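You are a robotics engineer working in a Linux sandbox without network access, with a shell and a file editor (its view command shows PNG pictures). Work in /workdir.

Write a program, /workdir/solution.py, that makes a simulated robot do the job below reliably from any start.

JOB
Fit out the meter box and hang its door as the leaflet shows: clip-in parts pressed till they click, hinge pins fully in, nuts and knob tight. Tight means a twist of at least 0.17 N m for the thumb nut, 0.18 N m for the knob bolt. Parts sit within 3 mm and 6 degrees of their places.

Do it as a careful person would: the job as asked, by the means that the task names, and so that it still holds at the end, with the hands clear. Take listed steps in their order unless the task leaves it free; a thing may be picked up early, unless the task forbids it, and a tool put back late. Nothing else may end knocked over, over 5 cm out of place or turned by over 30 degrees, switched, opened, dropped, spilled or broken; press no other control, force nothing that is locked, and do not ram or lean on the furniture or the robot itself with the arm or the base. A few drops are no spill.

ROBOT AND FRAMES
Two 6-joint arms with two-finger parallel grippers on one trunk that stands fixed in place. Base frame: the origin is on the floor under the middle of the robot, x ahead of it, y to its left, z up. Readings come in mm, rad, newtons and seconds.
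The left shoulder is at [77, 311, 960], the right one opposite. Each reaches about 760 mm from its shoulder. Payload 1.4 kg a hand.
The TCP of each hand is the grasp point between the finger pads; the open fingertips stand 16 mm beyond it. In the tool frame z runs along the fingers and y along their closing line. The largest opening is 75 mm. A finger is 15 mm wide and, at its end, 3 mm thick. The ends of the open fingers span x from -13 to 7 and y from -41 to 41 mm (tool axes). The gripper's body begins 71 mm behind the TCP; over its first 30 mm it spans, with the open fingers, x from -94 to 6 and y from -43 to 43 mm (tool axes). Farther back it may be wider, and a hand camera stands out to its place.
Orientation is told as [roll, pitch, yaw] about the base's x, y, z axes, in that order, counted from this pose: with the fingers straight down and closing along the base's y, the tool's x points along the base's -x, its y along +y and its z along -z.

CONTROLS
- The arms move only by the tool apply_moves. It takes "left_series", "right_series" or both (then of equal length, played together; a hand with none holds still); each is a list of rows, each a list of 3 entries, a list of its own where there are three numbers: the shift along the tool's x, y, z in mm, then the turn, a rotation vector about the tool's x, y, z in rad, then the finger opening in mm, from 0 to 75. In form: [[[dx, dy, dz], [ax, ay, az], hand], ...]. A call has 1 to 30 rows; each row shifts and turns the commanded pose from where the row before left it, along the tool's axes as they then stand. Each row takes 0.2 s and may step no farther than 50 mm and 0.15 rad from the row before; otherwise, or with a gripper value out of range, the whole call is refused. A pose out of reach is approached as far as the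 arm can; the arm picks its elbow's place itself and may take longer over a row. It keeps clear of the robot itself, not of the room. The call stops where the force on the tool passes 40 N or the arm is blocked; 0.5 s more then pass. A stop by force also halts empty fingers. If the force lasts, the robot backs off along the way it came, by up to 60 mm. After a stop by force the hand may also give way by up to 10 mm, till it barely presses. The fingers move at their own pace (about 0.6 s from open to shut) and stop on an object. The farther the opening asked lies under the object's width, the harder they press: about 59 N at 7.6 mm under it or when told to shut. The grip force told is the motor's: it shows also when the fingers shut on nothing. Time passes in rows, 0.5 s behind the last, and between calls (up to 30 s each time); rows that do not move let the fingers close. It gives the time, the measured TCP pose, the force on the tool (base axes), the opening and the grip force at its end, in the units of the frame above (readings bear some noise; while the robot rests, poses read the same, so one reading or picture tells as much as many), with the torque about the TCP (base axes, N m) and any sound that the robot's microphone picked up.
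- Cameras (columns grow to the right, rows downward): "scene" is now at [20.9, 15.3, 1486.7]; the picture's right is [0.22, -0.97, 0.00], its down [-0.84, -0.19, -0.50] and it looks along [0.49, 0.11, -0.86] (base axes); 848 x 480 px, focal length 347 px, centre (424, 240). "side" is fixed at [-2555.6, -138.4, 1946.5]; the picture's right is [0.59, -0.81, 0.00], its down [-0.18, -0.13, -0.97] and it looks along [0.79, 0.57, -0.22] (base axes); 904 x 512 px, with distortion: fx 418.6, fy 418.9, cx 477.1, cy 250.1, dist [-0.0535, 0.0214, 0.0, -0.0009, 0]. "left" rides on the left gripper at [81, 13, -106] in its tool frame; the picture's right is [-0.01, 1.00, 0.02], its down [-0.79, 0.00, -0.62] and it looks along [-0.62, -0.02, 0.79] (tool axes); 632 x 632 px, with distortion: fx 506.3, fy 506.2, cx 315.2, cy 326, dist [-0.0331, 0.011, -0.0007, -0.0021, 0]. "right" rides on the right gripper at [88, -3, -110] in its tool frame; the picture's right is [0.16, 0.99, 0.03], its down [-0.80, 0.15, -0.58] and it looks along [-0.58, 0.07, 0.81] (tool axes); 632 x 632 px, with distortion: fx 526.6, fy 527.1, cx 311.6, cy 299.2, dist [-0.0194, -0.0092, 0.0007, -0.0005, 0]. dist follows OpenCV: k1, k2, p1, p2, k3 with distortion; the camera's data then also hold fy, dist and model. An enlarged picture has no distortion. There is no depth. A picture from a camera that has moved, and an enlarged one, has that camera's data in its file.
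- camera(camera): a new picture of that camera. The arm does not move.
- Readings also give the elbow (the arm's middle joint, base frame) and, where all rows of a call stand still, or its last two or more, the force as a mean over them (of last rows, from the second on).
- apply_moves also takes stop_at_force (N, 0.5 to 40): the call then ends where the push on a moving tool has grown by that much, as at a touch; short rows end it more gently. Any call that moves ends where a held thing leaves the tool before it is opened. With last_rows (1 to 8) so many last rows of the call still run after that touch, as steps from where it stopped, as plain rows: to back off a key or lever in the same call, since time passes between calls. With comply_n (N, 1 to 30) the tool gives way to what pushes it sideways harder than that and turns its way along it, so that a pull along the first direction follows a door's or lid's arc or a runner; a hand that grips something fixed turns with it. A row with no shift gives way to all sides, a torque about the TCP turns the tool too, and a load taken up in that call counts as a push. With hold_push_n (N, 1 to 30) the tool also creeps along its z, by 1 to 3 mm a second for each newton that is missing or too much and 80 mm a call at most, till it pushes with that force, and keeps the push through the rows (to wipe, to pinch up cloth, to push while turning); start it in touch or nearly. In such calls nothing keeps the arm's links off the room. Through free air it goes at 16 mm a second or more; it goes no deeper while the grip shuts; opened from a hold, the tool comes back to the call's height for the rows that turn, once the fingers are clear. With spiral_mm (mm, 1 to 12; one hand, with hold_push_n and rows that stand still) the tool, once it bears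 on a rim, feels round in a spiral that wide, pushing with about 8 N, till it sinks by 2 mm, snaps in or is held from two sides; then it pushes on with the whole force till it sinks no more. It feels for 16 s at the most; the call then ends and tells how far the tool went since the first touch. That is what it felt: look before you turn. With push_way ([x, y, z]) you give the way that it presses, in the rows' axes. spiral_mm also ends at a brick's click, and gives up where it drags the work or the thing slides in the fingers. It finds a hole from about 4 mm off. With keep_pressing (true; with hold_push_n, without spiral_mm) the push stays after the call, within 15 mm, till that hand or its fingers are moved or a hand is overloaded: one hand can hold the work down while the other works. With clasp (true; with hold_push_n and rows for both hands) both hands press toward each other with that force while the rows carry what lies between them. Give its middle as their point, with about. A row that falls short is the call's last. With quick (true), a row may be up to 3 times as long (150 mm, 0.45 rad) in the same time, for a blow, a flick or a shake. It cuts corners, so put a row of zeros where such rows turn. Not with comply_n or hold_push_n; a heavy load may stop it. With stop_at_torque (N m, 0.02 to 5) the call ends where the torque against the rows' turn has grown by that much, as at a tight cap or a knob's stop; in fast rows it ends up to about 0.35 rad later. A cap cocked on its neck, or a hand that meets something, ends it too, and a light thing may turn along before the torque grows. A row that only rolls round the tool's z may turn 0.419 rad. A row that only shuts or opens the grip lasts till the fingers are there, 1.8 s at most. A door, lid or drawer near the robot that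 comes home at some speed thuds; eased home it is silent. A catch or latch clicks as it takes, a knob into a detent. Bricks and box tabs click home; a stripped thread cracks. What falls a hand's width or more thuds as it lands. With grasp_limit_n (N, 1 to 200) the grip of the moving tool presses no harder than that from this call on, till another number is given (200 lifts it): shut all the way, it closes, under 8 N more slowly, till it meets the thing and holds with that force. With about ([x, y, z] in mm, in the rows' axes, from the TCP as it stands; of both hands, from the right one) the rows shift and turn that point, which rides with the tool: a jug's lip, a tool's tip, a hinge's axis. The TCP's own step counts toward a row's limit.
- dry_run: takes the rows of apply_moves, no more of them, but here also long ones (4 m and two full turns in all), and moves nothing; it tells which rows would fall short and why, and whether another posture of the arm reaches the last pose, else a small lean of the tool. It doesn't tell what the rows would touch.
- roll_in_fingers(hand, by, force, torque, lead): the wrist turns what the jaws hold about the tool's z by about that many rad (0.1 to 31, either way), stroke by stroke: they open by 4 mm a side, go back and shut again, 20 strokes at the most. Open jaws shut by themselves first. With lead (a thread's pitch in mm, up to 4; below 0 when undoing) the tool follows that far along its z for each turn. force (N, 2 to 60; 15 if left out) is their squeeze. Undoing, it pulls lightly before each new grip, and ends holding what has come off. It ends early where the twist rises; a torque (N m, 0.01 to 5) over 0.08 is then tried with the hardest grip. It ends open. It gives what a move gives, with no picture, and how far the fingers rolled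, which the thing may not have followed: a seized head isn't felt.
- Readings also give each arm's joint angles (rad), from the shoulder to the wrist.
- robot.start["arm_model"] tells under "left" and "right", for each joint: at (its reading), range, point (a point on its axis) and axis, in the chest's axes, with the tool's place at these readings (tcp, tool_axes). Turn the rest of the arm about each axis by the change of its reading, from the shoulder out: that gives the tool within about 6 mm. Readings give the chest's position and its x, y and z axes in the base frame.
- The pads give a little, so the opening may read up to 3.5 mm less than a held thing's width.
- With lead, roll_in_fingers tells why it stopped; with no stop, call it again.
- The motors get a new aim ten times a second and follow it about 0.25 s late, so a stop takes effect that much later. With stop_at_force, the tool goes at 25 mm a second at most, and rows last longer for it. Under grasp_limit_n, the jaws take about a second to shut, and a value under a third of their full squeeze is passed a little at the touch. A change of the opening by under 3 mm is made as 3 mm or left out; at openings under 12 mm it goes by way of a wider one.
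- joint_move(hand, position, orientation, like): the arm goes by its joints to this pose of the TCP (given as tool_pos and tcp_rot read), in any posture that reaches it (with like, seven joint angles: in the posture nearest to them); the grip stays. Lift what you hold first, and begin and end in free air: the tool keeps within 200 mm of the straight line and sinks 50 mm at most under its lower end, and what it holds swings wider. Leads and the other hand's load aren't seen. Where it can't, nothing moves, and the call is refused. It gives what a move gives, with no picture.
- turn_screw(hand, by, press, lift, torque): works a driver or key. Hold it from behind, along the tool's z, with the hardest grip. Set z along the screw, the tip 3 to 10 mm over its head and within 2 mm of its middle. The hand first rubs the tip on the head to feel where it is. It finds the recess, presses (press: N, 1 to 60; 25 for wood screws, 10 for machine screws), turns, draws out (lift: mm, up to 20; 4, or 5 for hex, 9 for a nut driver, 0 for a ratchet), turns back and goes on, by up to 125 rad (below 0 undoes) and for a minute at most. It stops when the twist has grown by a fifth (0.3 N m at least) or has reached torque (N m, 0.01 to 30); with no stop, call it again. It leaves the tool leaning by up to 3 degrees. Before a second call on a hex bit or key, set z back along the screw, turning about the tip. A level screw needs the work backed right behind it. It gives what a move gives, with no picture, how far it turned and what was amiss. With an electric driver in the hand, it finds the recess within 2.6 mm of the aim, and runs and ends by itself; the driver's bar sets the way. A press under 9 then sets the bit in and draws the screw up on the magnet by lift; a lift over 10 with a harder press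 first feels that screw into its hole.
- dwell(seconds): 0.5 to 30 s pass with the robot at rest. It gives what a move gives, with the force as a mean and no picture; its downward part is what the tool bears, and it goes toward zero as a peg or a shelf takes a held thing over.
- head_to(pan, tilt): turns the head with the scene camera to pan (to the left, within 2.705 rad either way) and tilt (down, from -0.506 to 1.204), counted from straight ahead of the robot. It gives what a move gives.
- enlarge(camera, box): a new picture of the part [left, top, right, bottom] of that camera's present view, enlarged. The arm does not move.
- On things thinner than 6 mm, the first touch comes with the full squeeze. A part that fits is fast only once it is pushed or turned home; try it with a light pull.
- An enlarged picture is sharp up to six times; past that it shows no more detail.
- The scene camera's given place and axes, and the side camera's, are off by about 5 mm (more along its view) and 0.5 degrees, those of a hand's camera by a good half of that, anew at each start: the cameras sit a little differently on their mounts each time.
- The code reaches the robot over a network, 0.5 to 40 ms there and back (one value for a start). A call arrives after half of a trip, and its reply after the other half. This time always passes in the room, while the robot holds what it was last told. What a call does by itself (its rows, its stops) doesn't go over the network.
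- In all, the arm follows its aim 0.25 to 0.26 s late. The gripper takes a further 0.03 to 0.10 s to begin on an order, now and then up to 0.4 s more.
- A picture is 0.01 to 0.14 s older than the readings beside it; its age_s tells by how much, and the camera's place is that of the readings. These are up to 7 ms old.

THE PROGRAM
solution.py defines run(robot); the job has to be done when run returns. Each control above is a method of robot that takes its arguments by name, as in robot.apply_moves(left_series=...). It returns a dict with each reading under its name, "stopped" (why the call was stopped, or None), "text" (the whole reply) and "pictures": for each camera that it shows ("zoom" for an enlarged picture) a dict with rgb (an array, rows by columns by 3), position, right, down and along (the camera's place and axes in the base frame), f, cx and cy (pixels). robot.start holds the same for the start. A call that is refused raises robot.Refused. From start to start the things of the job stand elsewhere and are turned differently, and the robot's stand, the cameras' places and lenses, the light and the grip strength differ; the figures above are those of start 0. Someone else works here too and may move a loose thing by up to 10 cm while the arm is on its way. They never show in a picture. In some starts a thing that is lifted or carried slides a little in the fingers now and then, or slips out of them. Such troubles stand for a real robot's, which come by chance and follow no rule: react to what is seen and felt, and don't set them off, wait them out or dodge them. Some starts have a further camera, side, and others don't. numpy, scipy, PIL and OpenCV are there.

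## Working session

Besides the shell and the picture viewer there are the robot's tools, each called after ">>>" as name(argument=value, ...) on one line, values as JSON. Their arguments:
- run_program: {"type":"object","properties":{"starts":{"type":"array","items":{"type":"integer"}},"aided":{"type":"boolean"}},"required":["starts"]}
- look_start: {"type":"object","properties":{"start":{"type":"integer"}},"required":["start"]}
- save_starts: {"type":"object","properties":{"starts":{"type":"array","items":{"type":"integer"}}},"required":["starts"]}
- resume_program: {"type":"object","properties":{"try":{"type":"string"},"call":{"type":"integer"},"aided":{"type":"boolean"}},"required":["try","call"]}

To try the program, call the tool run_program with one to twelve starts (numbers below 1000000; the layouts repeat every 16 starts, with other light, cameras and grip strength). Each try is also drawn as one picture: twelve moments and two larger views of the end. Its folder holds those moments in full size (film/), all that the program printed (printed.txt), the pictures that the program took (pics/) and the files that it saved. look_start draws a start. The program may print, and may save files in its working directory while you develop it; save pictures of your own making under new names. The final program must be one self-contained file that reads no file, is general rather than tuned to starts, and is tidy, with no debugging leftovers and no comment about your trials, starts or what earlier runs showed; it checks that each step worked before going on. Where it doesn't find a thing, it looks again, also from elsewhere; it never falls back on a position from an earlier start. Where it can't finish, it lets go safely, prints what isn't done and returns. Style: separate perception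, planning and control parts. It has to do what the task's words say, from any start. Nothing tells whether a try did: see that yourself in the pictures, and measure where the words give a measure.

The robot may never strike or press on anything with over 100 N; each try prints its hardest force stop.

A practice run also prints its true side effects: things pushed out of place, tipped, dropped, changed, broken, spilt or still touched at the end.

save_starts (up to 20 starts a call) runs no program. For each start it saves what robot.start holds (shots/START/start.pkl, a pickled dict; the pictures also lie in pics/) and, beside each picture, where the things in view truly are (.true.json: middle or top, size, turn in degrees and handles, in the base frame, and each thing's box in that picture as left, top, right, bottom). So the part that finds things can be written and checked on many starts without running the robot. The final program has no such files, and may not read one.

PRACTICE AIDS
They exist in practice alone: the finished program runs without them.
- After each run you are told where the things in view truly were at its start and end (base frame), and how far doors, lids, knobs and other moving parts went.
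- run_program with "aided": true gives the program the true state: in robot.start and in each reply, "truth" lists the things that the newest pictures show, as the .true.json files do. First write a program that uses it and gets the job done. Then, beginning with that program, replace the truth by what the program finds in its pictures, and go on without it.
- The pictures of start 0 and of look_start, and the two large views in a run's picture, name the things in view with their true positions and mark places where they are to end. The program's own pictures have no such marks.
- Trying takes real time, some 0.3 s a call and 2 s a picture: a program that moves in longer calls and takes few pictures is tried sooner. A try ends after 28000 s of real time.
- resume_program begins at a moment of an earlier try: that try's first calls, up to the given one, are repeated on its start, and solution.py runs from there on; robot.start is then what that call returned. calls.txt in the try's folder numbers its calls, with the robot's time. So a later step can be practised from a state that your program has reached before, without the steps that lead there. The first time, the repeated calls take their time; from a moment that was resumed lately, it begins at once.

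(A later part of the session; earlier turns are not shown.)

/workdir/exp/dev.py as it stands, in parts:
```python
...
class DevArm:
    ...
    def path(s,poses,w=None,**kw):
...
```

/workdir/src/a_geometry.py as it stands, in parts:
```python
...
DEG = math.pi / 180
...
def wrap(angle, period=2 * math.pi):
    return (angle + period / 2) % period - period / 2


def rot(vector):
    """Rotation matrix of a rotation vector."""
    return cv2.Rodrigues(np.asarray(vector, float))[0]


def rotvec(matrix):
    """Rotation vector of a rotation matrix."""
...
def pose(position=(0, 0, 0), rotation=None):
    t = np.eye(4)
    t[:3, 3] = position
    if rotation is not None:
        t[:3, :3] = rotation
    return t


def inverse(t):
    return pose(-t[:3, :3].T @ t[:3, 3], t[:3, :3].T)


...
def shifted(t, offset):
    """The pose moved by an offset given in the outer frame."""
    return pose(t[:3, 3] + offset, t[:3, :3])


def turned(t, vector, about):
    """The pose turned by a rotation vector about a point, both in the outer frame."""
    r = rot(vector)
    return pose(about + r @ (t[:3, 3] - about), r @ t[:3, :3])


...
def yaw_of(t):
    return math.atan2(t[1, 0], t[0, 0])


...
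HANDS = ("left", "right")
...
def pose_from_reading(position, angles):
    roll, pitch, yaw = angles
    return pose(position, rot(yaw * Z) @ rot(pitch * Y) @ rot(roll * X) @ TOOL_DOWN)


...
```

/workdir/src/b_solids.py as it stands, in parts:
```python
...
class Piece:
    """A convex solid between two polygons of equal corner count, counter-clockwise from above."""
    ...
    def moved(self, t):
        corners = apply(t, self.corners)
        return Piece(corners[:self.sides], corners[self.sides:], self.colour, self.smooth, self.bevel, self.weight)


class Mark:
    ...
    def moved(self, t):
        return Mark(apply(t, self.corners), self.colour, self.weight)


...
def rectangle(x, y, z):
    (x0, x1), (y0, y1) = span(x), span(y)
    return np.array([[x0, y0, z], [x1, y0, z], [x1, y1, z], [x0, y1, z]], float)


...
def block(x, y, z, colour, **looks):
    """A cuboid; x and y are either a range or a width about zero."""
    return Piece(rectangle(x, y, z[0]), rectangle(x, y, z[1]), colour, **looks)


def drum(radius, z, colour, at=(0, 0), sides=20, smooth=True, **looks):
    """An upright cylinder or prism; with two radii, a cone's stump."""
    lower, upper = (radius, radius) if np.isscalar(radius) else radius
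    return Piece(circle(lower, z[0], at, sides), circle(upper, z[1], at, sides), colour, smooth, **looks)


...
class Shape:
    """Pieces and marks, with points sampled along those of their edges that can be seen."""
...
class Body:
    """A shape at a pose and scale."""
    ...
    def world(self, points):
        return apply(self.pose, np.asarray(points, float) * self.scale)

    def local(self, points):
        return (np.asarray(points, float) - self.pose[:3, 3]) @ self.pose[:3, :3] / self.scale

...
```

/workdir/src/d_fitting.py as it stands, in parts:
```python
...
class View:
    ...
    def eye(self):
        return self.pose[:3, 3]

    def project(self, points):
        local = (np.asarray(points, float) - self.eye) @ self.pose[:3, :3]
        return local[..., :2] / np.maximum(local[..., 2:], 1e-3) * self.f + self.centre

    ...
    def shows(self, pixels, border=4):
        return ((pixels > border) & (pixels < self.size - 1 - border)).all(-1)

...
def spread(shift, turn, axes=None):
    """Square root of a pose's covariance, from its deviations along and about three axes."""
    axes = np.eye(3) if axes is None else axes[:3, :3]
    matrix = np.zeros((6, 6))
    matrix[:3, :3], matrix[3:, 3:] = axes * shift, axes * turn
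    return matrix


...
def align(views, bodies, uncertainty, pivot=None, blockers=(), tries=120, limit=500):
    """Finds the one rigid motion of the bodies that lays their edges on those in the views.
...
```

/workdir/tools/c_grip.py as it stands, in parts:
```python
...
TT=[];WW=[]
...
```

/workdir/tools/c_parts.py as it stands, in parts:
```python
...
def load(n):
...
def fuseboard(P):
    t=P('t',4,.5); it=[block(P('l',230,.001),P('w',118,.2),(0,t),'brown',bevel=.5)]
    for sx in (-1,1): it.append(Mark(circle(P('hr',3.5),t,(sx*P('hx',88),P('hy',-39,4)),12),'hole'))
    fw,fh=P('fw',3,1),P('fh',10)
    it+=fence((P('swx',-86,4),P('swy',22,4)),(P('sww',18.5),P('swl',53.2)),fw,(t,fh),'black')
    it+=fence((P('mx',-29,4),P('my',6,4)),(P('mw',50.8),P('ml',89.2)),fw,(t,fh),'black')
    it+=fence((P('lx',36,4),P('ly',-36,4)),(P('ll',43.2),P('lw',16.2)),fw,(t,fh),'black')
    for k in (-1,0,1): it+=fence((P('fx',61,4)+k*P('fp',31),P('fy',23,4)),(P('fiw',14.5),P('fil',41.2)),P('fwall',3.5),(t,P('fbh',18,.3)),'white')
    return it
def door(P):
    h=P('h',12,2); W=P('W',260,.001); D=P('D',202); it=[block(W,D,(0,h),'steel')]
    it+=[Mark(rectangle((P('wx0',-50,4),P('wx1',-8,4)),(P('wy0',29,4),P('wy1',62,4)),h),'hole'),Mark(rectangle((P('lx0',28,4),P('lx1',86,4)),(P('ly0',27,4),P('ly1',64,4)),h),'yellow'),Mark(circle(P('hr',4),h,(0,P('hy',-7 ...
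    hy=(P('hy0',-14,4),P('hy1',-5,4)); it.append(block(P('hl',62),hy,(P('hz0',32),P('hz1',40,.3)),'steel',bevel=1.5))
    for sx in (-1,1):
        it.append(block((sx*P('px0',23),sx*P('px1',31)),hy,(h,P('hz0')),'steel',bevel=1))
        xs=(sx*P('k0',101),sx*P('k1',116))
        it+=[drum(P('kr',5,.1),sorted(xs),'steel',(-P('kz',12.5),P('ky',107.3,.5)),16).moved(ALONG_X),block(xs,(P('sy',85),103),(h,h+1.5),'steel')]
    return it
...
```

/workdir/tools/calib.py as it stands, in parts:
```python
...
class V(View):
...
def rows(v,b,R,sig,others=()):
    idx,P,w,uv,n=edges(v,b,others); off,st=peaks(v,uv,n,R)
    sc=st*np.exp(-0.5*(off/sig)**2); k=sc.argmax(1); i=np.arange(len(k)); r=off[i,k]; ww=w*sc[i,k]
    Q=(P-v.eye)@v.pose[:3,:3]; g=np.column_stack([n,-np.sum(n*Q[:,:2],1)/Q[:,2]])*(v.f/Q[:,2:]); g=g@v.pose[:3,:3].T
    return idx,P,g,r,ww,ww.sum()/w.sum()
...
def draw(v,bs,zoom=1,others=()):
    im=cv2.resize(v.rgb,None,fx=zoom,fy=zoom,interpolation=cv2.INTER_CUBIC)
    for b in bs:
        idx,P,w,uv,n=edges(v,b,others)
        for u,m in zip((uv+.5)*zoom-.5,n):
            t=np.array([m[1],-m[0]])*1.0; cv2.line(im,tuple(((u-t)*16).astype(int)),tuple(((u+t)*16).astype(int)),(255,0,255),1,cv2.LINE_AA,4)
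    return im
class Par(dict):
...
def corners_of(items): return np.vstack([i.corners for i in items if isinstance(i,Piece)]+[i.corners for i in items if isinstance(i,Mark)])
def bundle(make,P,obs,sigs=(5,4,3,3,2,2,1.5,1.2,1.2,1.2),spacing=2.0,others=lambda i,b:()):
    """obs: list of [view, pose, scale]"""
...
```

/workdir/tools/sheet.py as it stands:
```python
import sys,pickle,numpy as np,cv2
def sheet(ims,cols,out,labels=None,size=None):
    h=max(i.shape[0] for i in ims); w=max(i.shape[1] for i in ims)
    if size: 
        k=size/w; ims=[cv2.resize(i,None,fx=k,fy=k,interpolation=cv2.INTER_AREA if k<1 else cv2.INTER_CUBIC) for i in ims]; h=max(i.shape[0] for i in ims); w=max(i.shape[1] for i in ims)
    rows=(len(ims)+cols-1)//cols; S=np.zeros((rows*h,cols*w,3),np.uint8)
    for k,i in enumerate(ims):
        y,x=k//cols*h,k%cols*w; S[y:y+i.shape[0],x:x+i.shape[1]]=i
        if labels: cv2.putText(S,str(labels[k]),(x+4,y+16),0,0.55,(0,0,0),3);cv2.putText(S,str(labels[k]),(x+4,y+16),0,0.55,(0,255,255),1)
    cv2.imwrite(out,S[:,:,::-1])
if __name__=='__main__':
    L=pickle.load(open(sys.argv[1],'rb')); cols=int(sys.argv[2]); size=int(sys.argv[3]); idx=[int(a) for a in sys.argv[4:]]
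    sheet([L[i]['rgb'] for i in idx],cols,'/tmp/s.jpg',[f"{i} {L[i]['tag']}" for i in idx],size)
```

View /tmp/s.jpg

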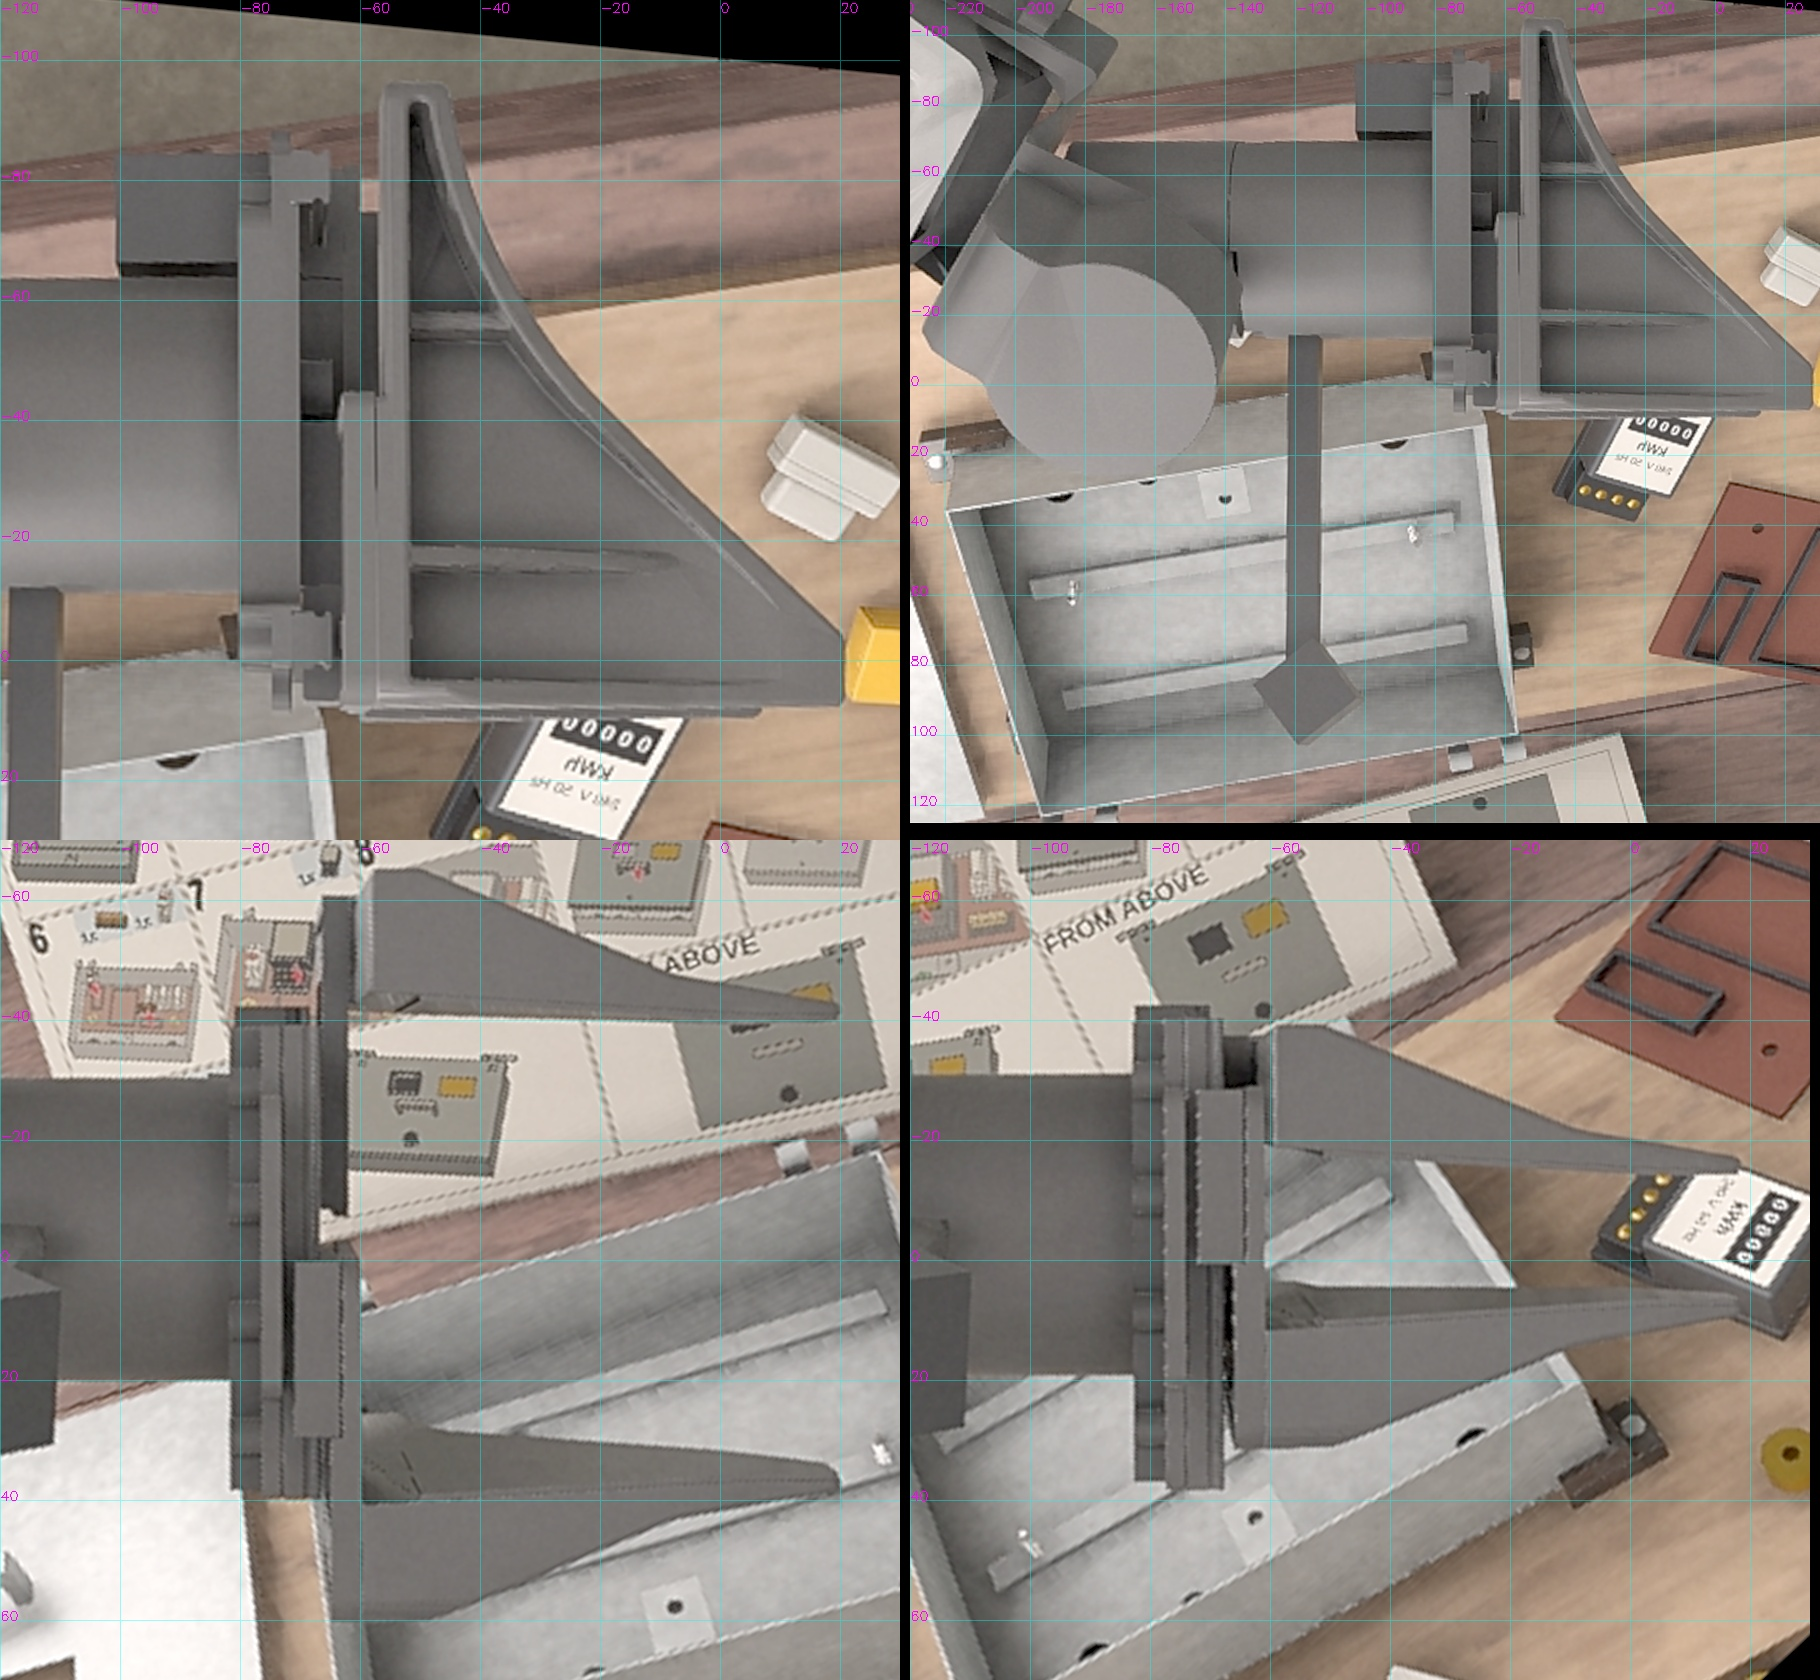

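View /tmp/s1.jpg

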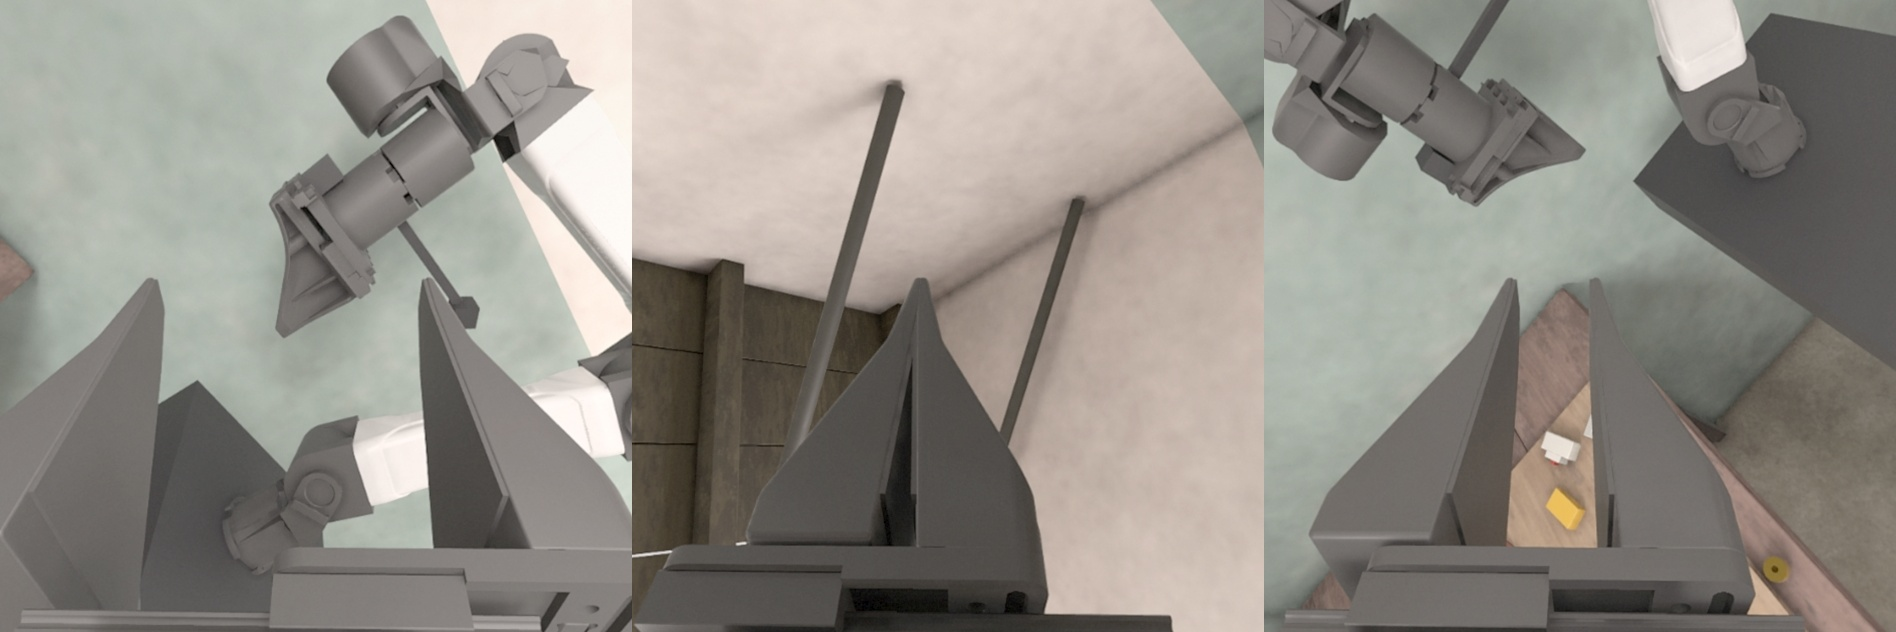

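```bash
cd /workdir && export OMP_NUM_THREADS=1 && cat > tools/c_grip2.py <<'EOF'
from c_grip import *
import calib
def fingers(P,w):
    it=[]
    secs=[(16,P('b0',-4,1),7,0,P('o0',3,.5)),(P('z1',-12),P('b1',-29),7,P('i1',1.7,.5),P('o1',7.3,1)),(-36,P('b2',-57),7,P('i2',3.2,.5),P('o2',17,1)),(-50,-94,7,P('i3',4,.5),P('o3',23,1))]
    for sg in (-1,1):
        R=[rectangle((b,f),(sg*(w/2+i+P('gap',0,1)),sg*(w/2+o+P('gap'))),z) for z,b,f,i,o in secs]
        it+=[Piece(R[k+1],R[k],'dark',weight=1 if k<2 else 0) for k in range(3)]
    return it
def fshape(P,w):
    sh=Shape(fingers(P,w),1.5); sh.smooth[:]=True; return sh
P=Par(); obs=[]
for v,T,w in zip(S,TT,WW):
    f=align([v],[Body(fshape(P,w),T)],spread(4,.01),tries=300); print('%.2f'%f.score,end=' '); obs.append([v,f.motion@T,w,len(obs)])
for v,w in zip(H,WW):
    v.pose=inverse(v.p['arms']['left']['read'])@v.pose
f=align([H[0]],[Body(fshape(P,75),np.eye(4))],spread(3,.005),H[0].eye,tries=300); print(f.score,f.twist)
g=len(obs)
obs+=[[v,f.motion,w,g] for v,w in zip(H,WW)]
for n in list(range(16))+[16,21,32,37]:
    st=pickle.load(open(f'/workdir/shots/{n}/start.pkl','rb'))
    for h in HANDS:
        p=st['pictures'][h]; p['cam']=h; v=V(p); v.pose=inverse(pose_from_reading(st[h+'_tool_pos'],st[h+'_tcp_rot']))@v.pose
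        f=align([v],[Body(fshape(P,75),np.eye(4))],spread(3,.005),v.eye,tries=300); g+=1; obs.append([v,f.motion,75,g]); print('%.2f'%f.score,end=' ')
for sg in (3,2,2,1.5,1.2,1,1,1):
    names=list(P); m=len(names); n=m+6*(g+1); Hs=np.zeros((n,n)); rhs=np.zeros(n); cache={}; Q=[]
    for v,T,w,i in obs:
        if w not in cache:
            sh=fshape(P,w); D=[]
            for k in names: P[k]+=.01; D.append((corners_of(fingers(P,w))-sh.corners)/.01); P[k]-=.01
            cache[w]=sh,np.array(D)
        sh,D=cache[w]; b=Body(sh,T); idx,Pw,gg,r,ww,q=rows(v,b,int(2.5*sg)+1,sg); ww=ww/sg**2/3; Q.append(q)
        dP=D[:,sh.ends[idx,0]]*(1-sh.share[idx])+D[:,sh.ends[idx,1]]*sh.share[idx]
        J=np.hstack([np.einsum('knj,nj->nk',dP,gg@T[:3,:3]),gg,np.cross(Pw-T[:3,3],gg)]); j=np.r_[:m,m+6*i:m+6*i+6]
        Hs[np.ix_(j,j)]+=J.T@(J*ww[:,None]); rhs[j]+=J.T@(ww*r)
        if i>=7: Hs[j[-3:],j[-3:]]+=1/.005**2; rhs[j[-3:]]-=rotvec(T)/.005**2
    sd=np.array([P.sd[k] for k in names]); Hs[np.diag_indices(n)]+=np.r_[sd**-2,np.tile([1e-2]*3+[100]*3,g+1)]; rhs[:m]+=np.array([P.v0[k]-P[k] for k in names])/sd**2
    d=np.linalg.solve(Hs,rhs)
    for k,x in zip(names,d): P[k]+=x
    for o in obs: e=d[m+6*o[3]:][:6]; o[1]=shifted(turned(o[1],e[3:],o[1][:3,3]),e[:3])
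print({k:round(float(v),2) for k,v in P.items()}); print(np.round(Q,2))
E=np.array([np.r_[o[1][:3,3],rotvec(o[1])/DEG] for o in obs[14:]]); print(E.mean(0),E.std(0),np.abs(E).max(0)); print(E[:2],E[10:12]); print(obs[7][1][:3,3])
M=np.array([np.r_[o[0].eye,o[0].pose[:3,2]] for o in obs[14:]]); print(M.min(0),M.max(0))
sheet([draw(o[0],[Body(fshape(P,o[2]),o[1])],2)[450:1000,100:1150] for o in (obs[8],obs[10],obs[15],obs[25])],2,'/tmp/s.jpg',size=800)
EOF
cd tools; python c_grip2.py
```

```text
0.5005688091863858 [-5.32  4.4   0.61  0.   -0.01  0.01]
0.59 0.64 0.65 0.58 0.36 0.34 0.66 0.584466319082697 [-3.16  2.17  1.28 -0.   -0.    0.  ]
0.56 0.55 0.54 0.54 0.53 0.55 0.48 0.57 0.51 0.59 0.62 0.57 0.61 0.52 0.53 0.54 0.52 0.52 0.61 0.47 0.52 0.62 0.52 0.55 0.49 0.49 0.57 0.48 0.54 0.55 0.58 0.54 0.52 0.52 0.57 0.62 0.57 0.58 0.58 0.62 {'b0': -5.22, 'o0': 2.76, 'z1': -10.53, 'b1': -28.77, 'i1': 0.89, 'o1': 7.5, 'b2': -53.32, 'i2': 2.95, 'o2': 18.14, 'i3': 4.0, 'o3': 23.0, 'gap': -0.22}
[0.7  0.82 0.76 0.64 0.4  0.43 0.82 0.38 0.22 0.7  0.51 0.3  0.22 0.63 0.79 0.77 0.79 0.74 0.74 0.74 0.66 0.76 0.74 0.77 0.77 0.8  0.8  0.7  0.75 0.72 0.69 0.76 0.82 0.71 0.72 0.8  0.79 0.76 0.7
 0.73 0.79 0.69 0.72 0.65 0.84 0.75 0.74 0.69 0.81 0.8  0.71 0.78 0.79 0.83]
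[-1.15  0.07 -1.41 -0.04 -0.   -0.02] [2.33 1.78 2.79 0.14 0.09 0.12] [5.8  4.22 9.14 0.39 0.17 0.29]
[[-2.56  1.75 -3.19  0.2  -0.03 -0.05]
 [-0.36  1.83 -0.96 -0.02 -0.12 -0.17]] [[-0.23  2.03 -0.3  -0.14  0.05 -0.01]
 [ 2.01  0.49 -3.6   0.02 -0.11 -0.1 ]]
[-2.4   1.64 -3.1 ]
[  76.61  -13.57 -111.62   -0.68   -0.12    0.74] [  89.75   13.02 -106.15   -0.54    0.13    0.84]
```

View /tmp/s.jpg

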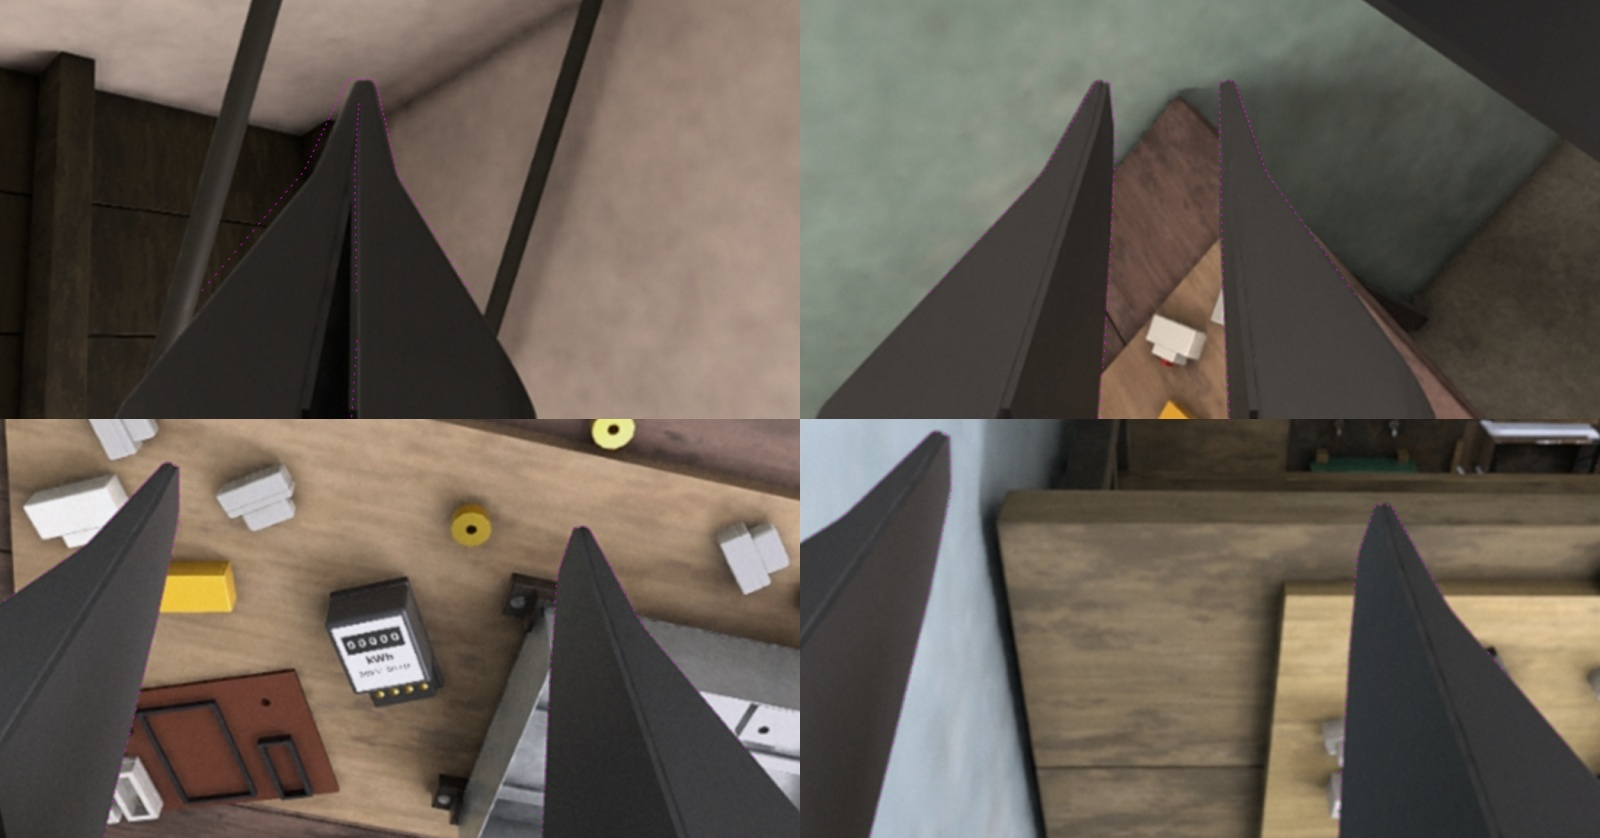

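```bash
cd /workdir && export OMP_NUM_THREADS=1 && cat > tools/c_rest.py <<'EOF'
from c_parts import *
import c_box
K=240/230
BX=pickle.load(open('/workdir/data/boxes.pkl','rb'))
for n in range(16):
    T,s,z=BX[n]; tr=pickle.load(open(f'/workdir/data/scene{n}.pkl','rb'))[0]['truth']; d=[t for t in tr if t['name']=='case door'][0]
    b=Body(None,pose([*T[:2,3],z],rot(Z*yaw_of(T))),s/K); print(n,[b.local(t['centre']).round() for t in tr if t['name'] in('hinge pin','case door')],round(wrap(d['yaw']-yaw_of(T)/DEG,180)),[(t['centre'],t['size'],t['yaw'],t['tilt']) for t in tr if 'window' in t['name']])
def rack(P):
    it=[block((P('x0',-40,5),P('x1',80,5)),(P('y0',-41,4),P('y1',41,4)),(0,P('t',6,.5)),'wood')]
    for sy in (-1,1):
        y=sy*P('py',24,1)
        it.append(block((P('c0',-9,3),P('c1',22,3)),(y-P('cw',16)/2,y+P('cw')/2),(P('t'),P('ch',22)),'wood'))
        A=pose([30.5,y,P('pz',22,1)],rot(-Y*math.pi/2))
        it+=[drum(2,(4.5,43.5),'steel',sides=12).moved(A),drum(5.5,(43.5,61),'steel').moved(A)]
    kx=P('kx',56,4); it.append(block((kx-P('bw',30,3)/2,kx+P('bw')/2),P('bw'),(P('t'),P('bh',34,4)),'wood'))
    it.append(drum(P('kr',16),(P('k0',38,4),P('k1',54,4)),'black',sides=8,smooth=False,bevel=.5).moved(pose([kx,0,0],rot(Z*math.pi/8))))
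    return it
obs=[]
for n,s in ((5,268/260/K),(0,256/260/K)):
    truth,VS=load(n); B=pickle.load(open('/workdir/data/cal.pkl','rb'))[n][0]
    T=pose(np.mean([t['centre'] for t in truth if t['name']=='hinge pin'],0)-[0,0,21],B[:3,:3]); sh=Shape(rack(Par()),3)
    for v in VS:
        if v is None or v.p['cam']=='scene' or v.p['tag'][:4] not in('rack',) and not v.p['tag'].startswith('hinge pin'): continue
        if not v.p['zoom']: f=align([v],[Body(sh,T,s)],spread(6,.01),tries=400); T2=f.motion@T
        else: f=align([v],[Body(sh,T2,s)],spread(1,.003)); T2=f.motion@T2
        obs.append([v,T2,s])
    del VS
P=Par(); sh=bundle(rack,P,obs,sigs=(12,10,8,6,5,4,4,3,3,2,2,1.5,1.2,1,1))
sheet([draw(o[0],[Body(sh,*o[1:])]) for o in obs[13:18:2]+obs[31:36:2]],3,'/tmp/s.jpg',size=560)
EOF
cd tools; python c_rest.py; sed -i "s/P('my',6,4)),(P('mw',50.8),P('ml',89.2))/P('my',2.4,4)),(P('mw',50.8),P('ml',88.9,.1))/; s/P('hz0',32)/P('hz0',31.5,.2)/; s/P('hl',62)/P('hl',65)/" c_parts.py; cp /tmp/s.jpg /tmp/s1.jpg; python c_parts.py board door;  sed -i "s/P('my',2.4,4)/P('my',5.3,4)/" c_parts.py; python c_parts.py board
```

```text
0 [array([-307.,   32.,   21.]), array([-375., -169.,   22.]), array([-375., -121.,   22.])] 0 []
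1 [array([-327.,   17.,   21.]), array([-390., -168.,   22.]), array([-390., -120.,   22.])] -6 []
2 [array([-301.,   23.,   21.]), array([-374., -166.,   22.]), array([-374., -118.,   22.])] -2 []
3 [array([-318.,   24.,   21.]), array([-389., -172.,   22.]), array([-389., -124.,   22.])] 6 []
4 [array([-327.,   30.,   21.]), array([-388., -162.,   22.]), array([-388., -114.,   22.])] 2 []
5 [array([-299.,   27.,   21.]), array([-383., -180.,   22.]), array([-384., -132.,   22.])] -3 []
6 [array([-318.,   31.,   21.]), array([-385., -161.,   22.]), array([-385., -112.,   22.])] -8 []
7 [array([-309.,   36.,   21.]), array([-389., -173.,   21.]), array([-389., -124.,   21.])] 0 []
8 [array([-300.,   16.,   21.]), array([-313., -170.,   22.]), array([-312., -122.,   22.])] 1 []
9 [array([-290.,   36.,   21.]), array([-377., -161.,   22.]), array([-376., -113.,   22.])] -1 []
10 [array([-327.,   35.,   21.]), array([-386., -162.,   22.]), array([-386., -115.,   22.])] 1 []
11 [array([-293.,   21.,   21.]), array([-372., -177.,   22.]), array([-371., -129.,   22.])] 2 []
12 [array([-294.,   43.,   21.]), array([-387., -164.,   22.]), array([-387., -116.,   22.])] 5 []
13 [array([-304.,   23.,   21.]), array([-385., -167.,   22.]), array([-386., -120.,   22.])] -1 []
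14 [array([-338.,    1.,   21.]), array([-394., -189.,   22.]), array([-394., -141.,   22.])] -1 []
15 [array([-300.,   40.,   21.]), array([-380., -162.,   22.]), array([-381., -114.,   22.])] -1 []
x0=-42.80(0.1) x1=76.54(0.2) y0=-41.70(0.1) y1=41.74(0.1) t=7.66(0.1) py=23.97(0.0) c0=-8.94(0.0) c1=22.77(0.1) cw=17.80(0.0) ch=23.90(0.1) pz=21.94(0.1) kx=58.94(0.2) bw=27.97(0.1) bh=25.96(0.1) kr=15.02(0.0) k0=32.67(0.1) k1=43.98(0.1)
q [0.42 0.52 0.47 0.54 0.42 0.56 0.52 0.53 0.52 0.55 0.47 0.54 0.53 0.58 0.5  0.56 0.41 0.54 0.5  0.61 0.5  0.54 0.46 0.56 0.41 0.54 0.54 0.58 0.48 0.49 0.46 0.6  0.49 0.57 0.44 0.46]
fuse board
t=3.97(0.1) l=230.00(0.0) w=118.01(0.1) hr=3.43(0.1) hx=87.98(0.1) hy=-35.94(0.1) fw=2.82(0.0) fh=8.71(0.1) swx=-85.40(0.1) swy=25.43(0.1) sww=17.93(0.1) swl=52.99(0.2) mx=-27.84(0.1) my=2.24(0.1) mw=50.43(0.1) ml=88.84(0.1) lx=35.19(0.1) ly=-36.02(0.1) ll=42.79(0.1) lw=16.13(0.1) fx=60.18(0.1) fp=30.64(0.0) fy=24.41(0.1) fiw=13.93(0.1) fil=40.74(0.1) fwall=4.66(0.0) fbh=18.18(0.1)
q [0.71 0.67 0.76 0.63 0.7  0.71 0.73]
case door
h=12.98(0.1) W=260.00(0.0) D=202.53(0.1) wx0=-50.54(0.1) wx1=-5.02(0.1) wy0=26.05(0.1) wy1=61.97(0.1) lx0=30.39(0.1) lx1=84.93(0.1) ly0=26.19(0.1) ly1=61.71(0.1) hr=4.10(0.1) hy=-79.57(0.2) hy0=-16.44(0.1) hy1=-6.75(0.1) hl=64.94(0.3) hz0=31.55(0.2) hz1=39.66(0.2) px0=24.76(0.2) px1=32.91(0.1) k0=100.81(0.1) k1=115.60(0.1) kr=5.01(0.1) kz=12.46(0.2) ky=107.28(0.1) sy=81.76(0.2)
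q [0.7  0.67 0.69 0.73 0.71 0.7  0.67 0.72]
fuse board
t=3.97(0.1) l=230.00(0.0) w=118.01(0.1) hr=3.43(0.1) hx=87.98(0.1) hy=-35.94(0.1) fw=2.82(0.0) fh=8.71(0.1) swx=-85.41(0.1) swy=25.45(0.1) sww=17.93(0.1) swl=52.94(0.2) mx=-27.84(0.1) my=2.24(0.1) mw=50.43(0.1) ml=88.84(0.1) lx=35.20(0.1) ly=-36.02(0.1) ll=42.79(0.1) lw=16.13(0.1) fx=60.18(0.1) fp=30.64(0.0) fy=24.40(0.1) fiw=13.93(0.1) fil=40.74(0.1) fwall=4.66(0.0) fbh=18.18(0.1)
q [0.72 0.67 0.76 0.63 0.7  0.71 0.73]
```

View /tmp/s1.jpg

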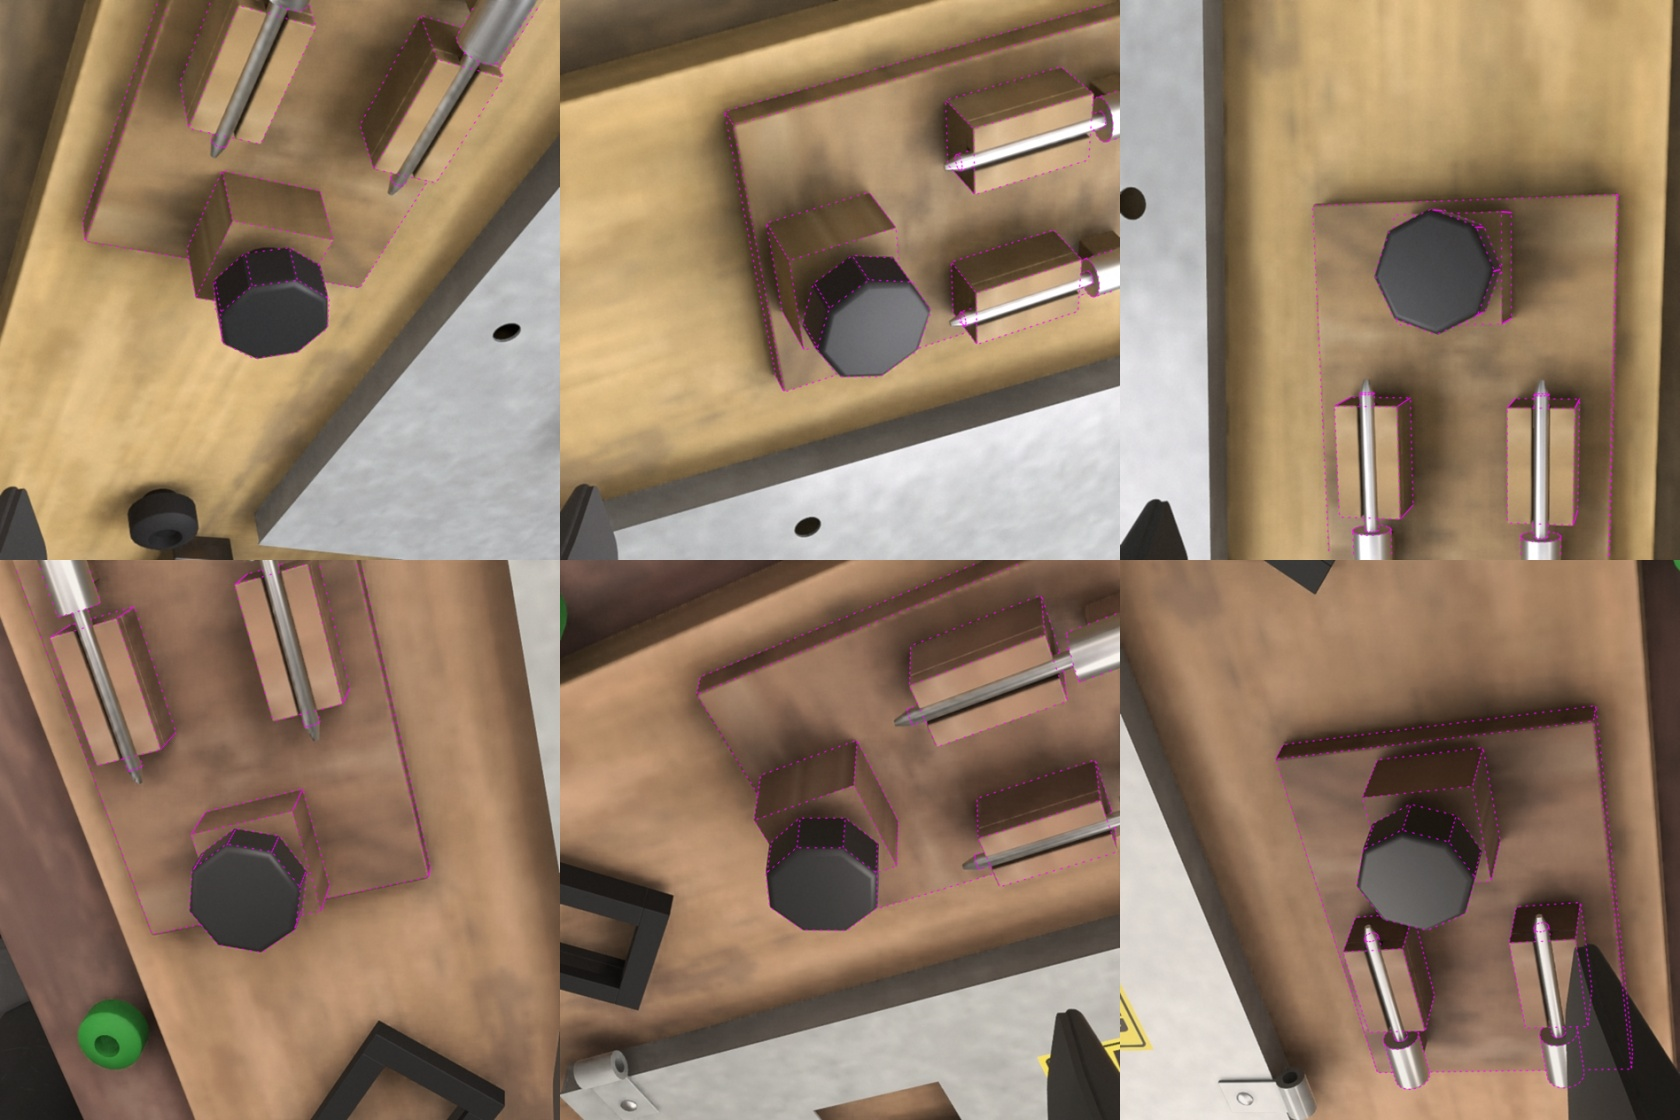

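```bash
cd /workdir && export OMP_NUM_THREADS=1 && cat > /tmp/k.py <<'EOF'
import sys; sys.path.insert(0,'/workdir/tools')
from calib import *
K=240/230
BX=pickle.load(open('/workdir/data/boxes.pkl','rb')); ims=[]
for n in range(16):
    T,s,z=BX[n]; D=pickle.load(open(f'/workdir/data/scene{n}.pkl','rb')); b=Body(None,T,s/K); k=.5
    A,B=np.meshgrid(np.arange(-640,640,1/k),np.arange(260,-320,-1/k)); P=b.world(np.stack([A,B,0*A],-1)); im=np.zeros(A.shape+(3,),np.uint8)
    for p in D:
        v=V(p); uv=v.project(P); m=v.shows(uv,0); im[m]=cv2.remap(cv2.blur(v.rgb,(3,3)) if p['zoom'] else v.rgb,uv.astype(np.float32),None,cv2.INTER_LINEAR)[m]
    for x in (-450,450): im[::4,int((x+640)*k)]=(255,0,255)
    for y in (-240,-200,140,190): im[int((260-y)*k),::4]=(255,0,255)
    ims.append(im)
sheet(ims,3,'/tmp/s.jpg',list(map(str,range(16))))
EOF
python /tmp/k.py
```

```text
(no output)
```

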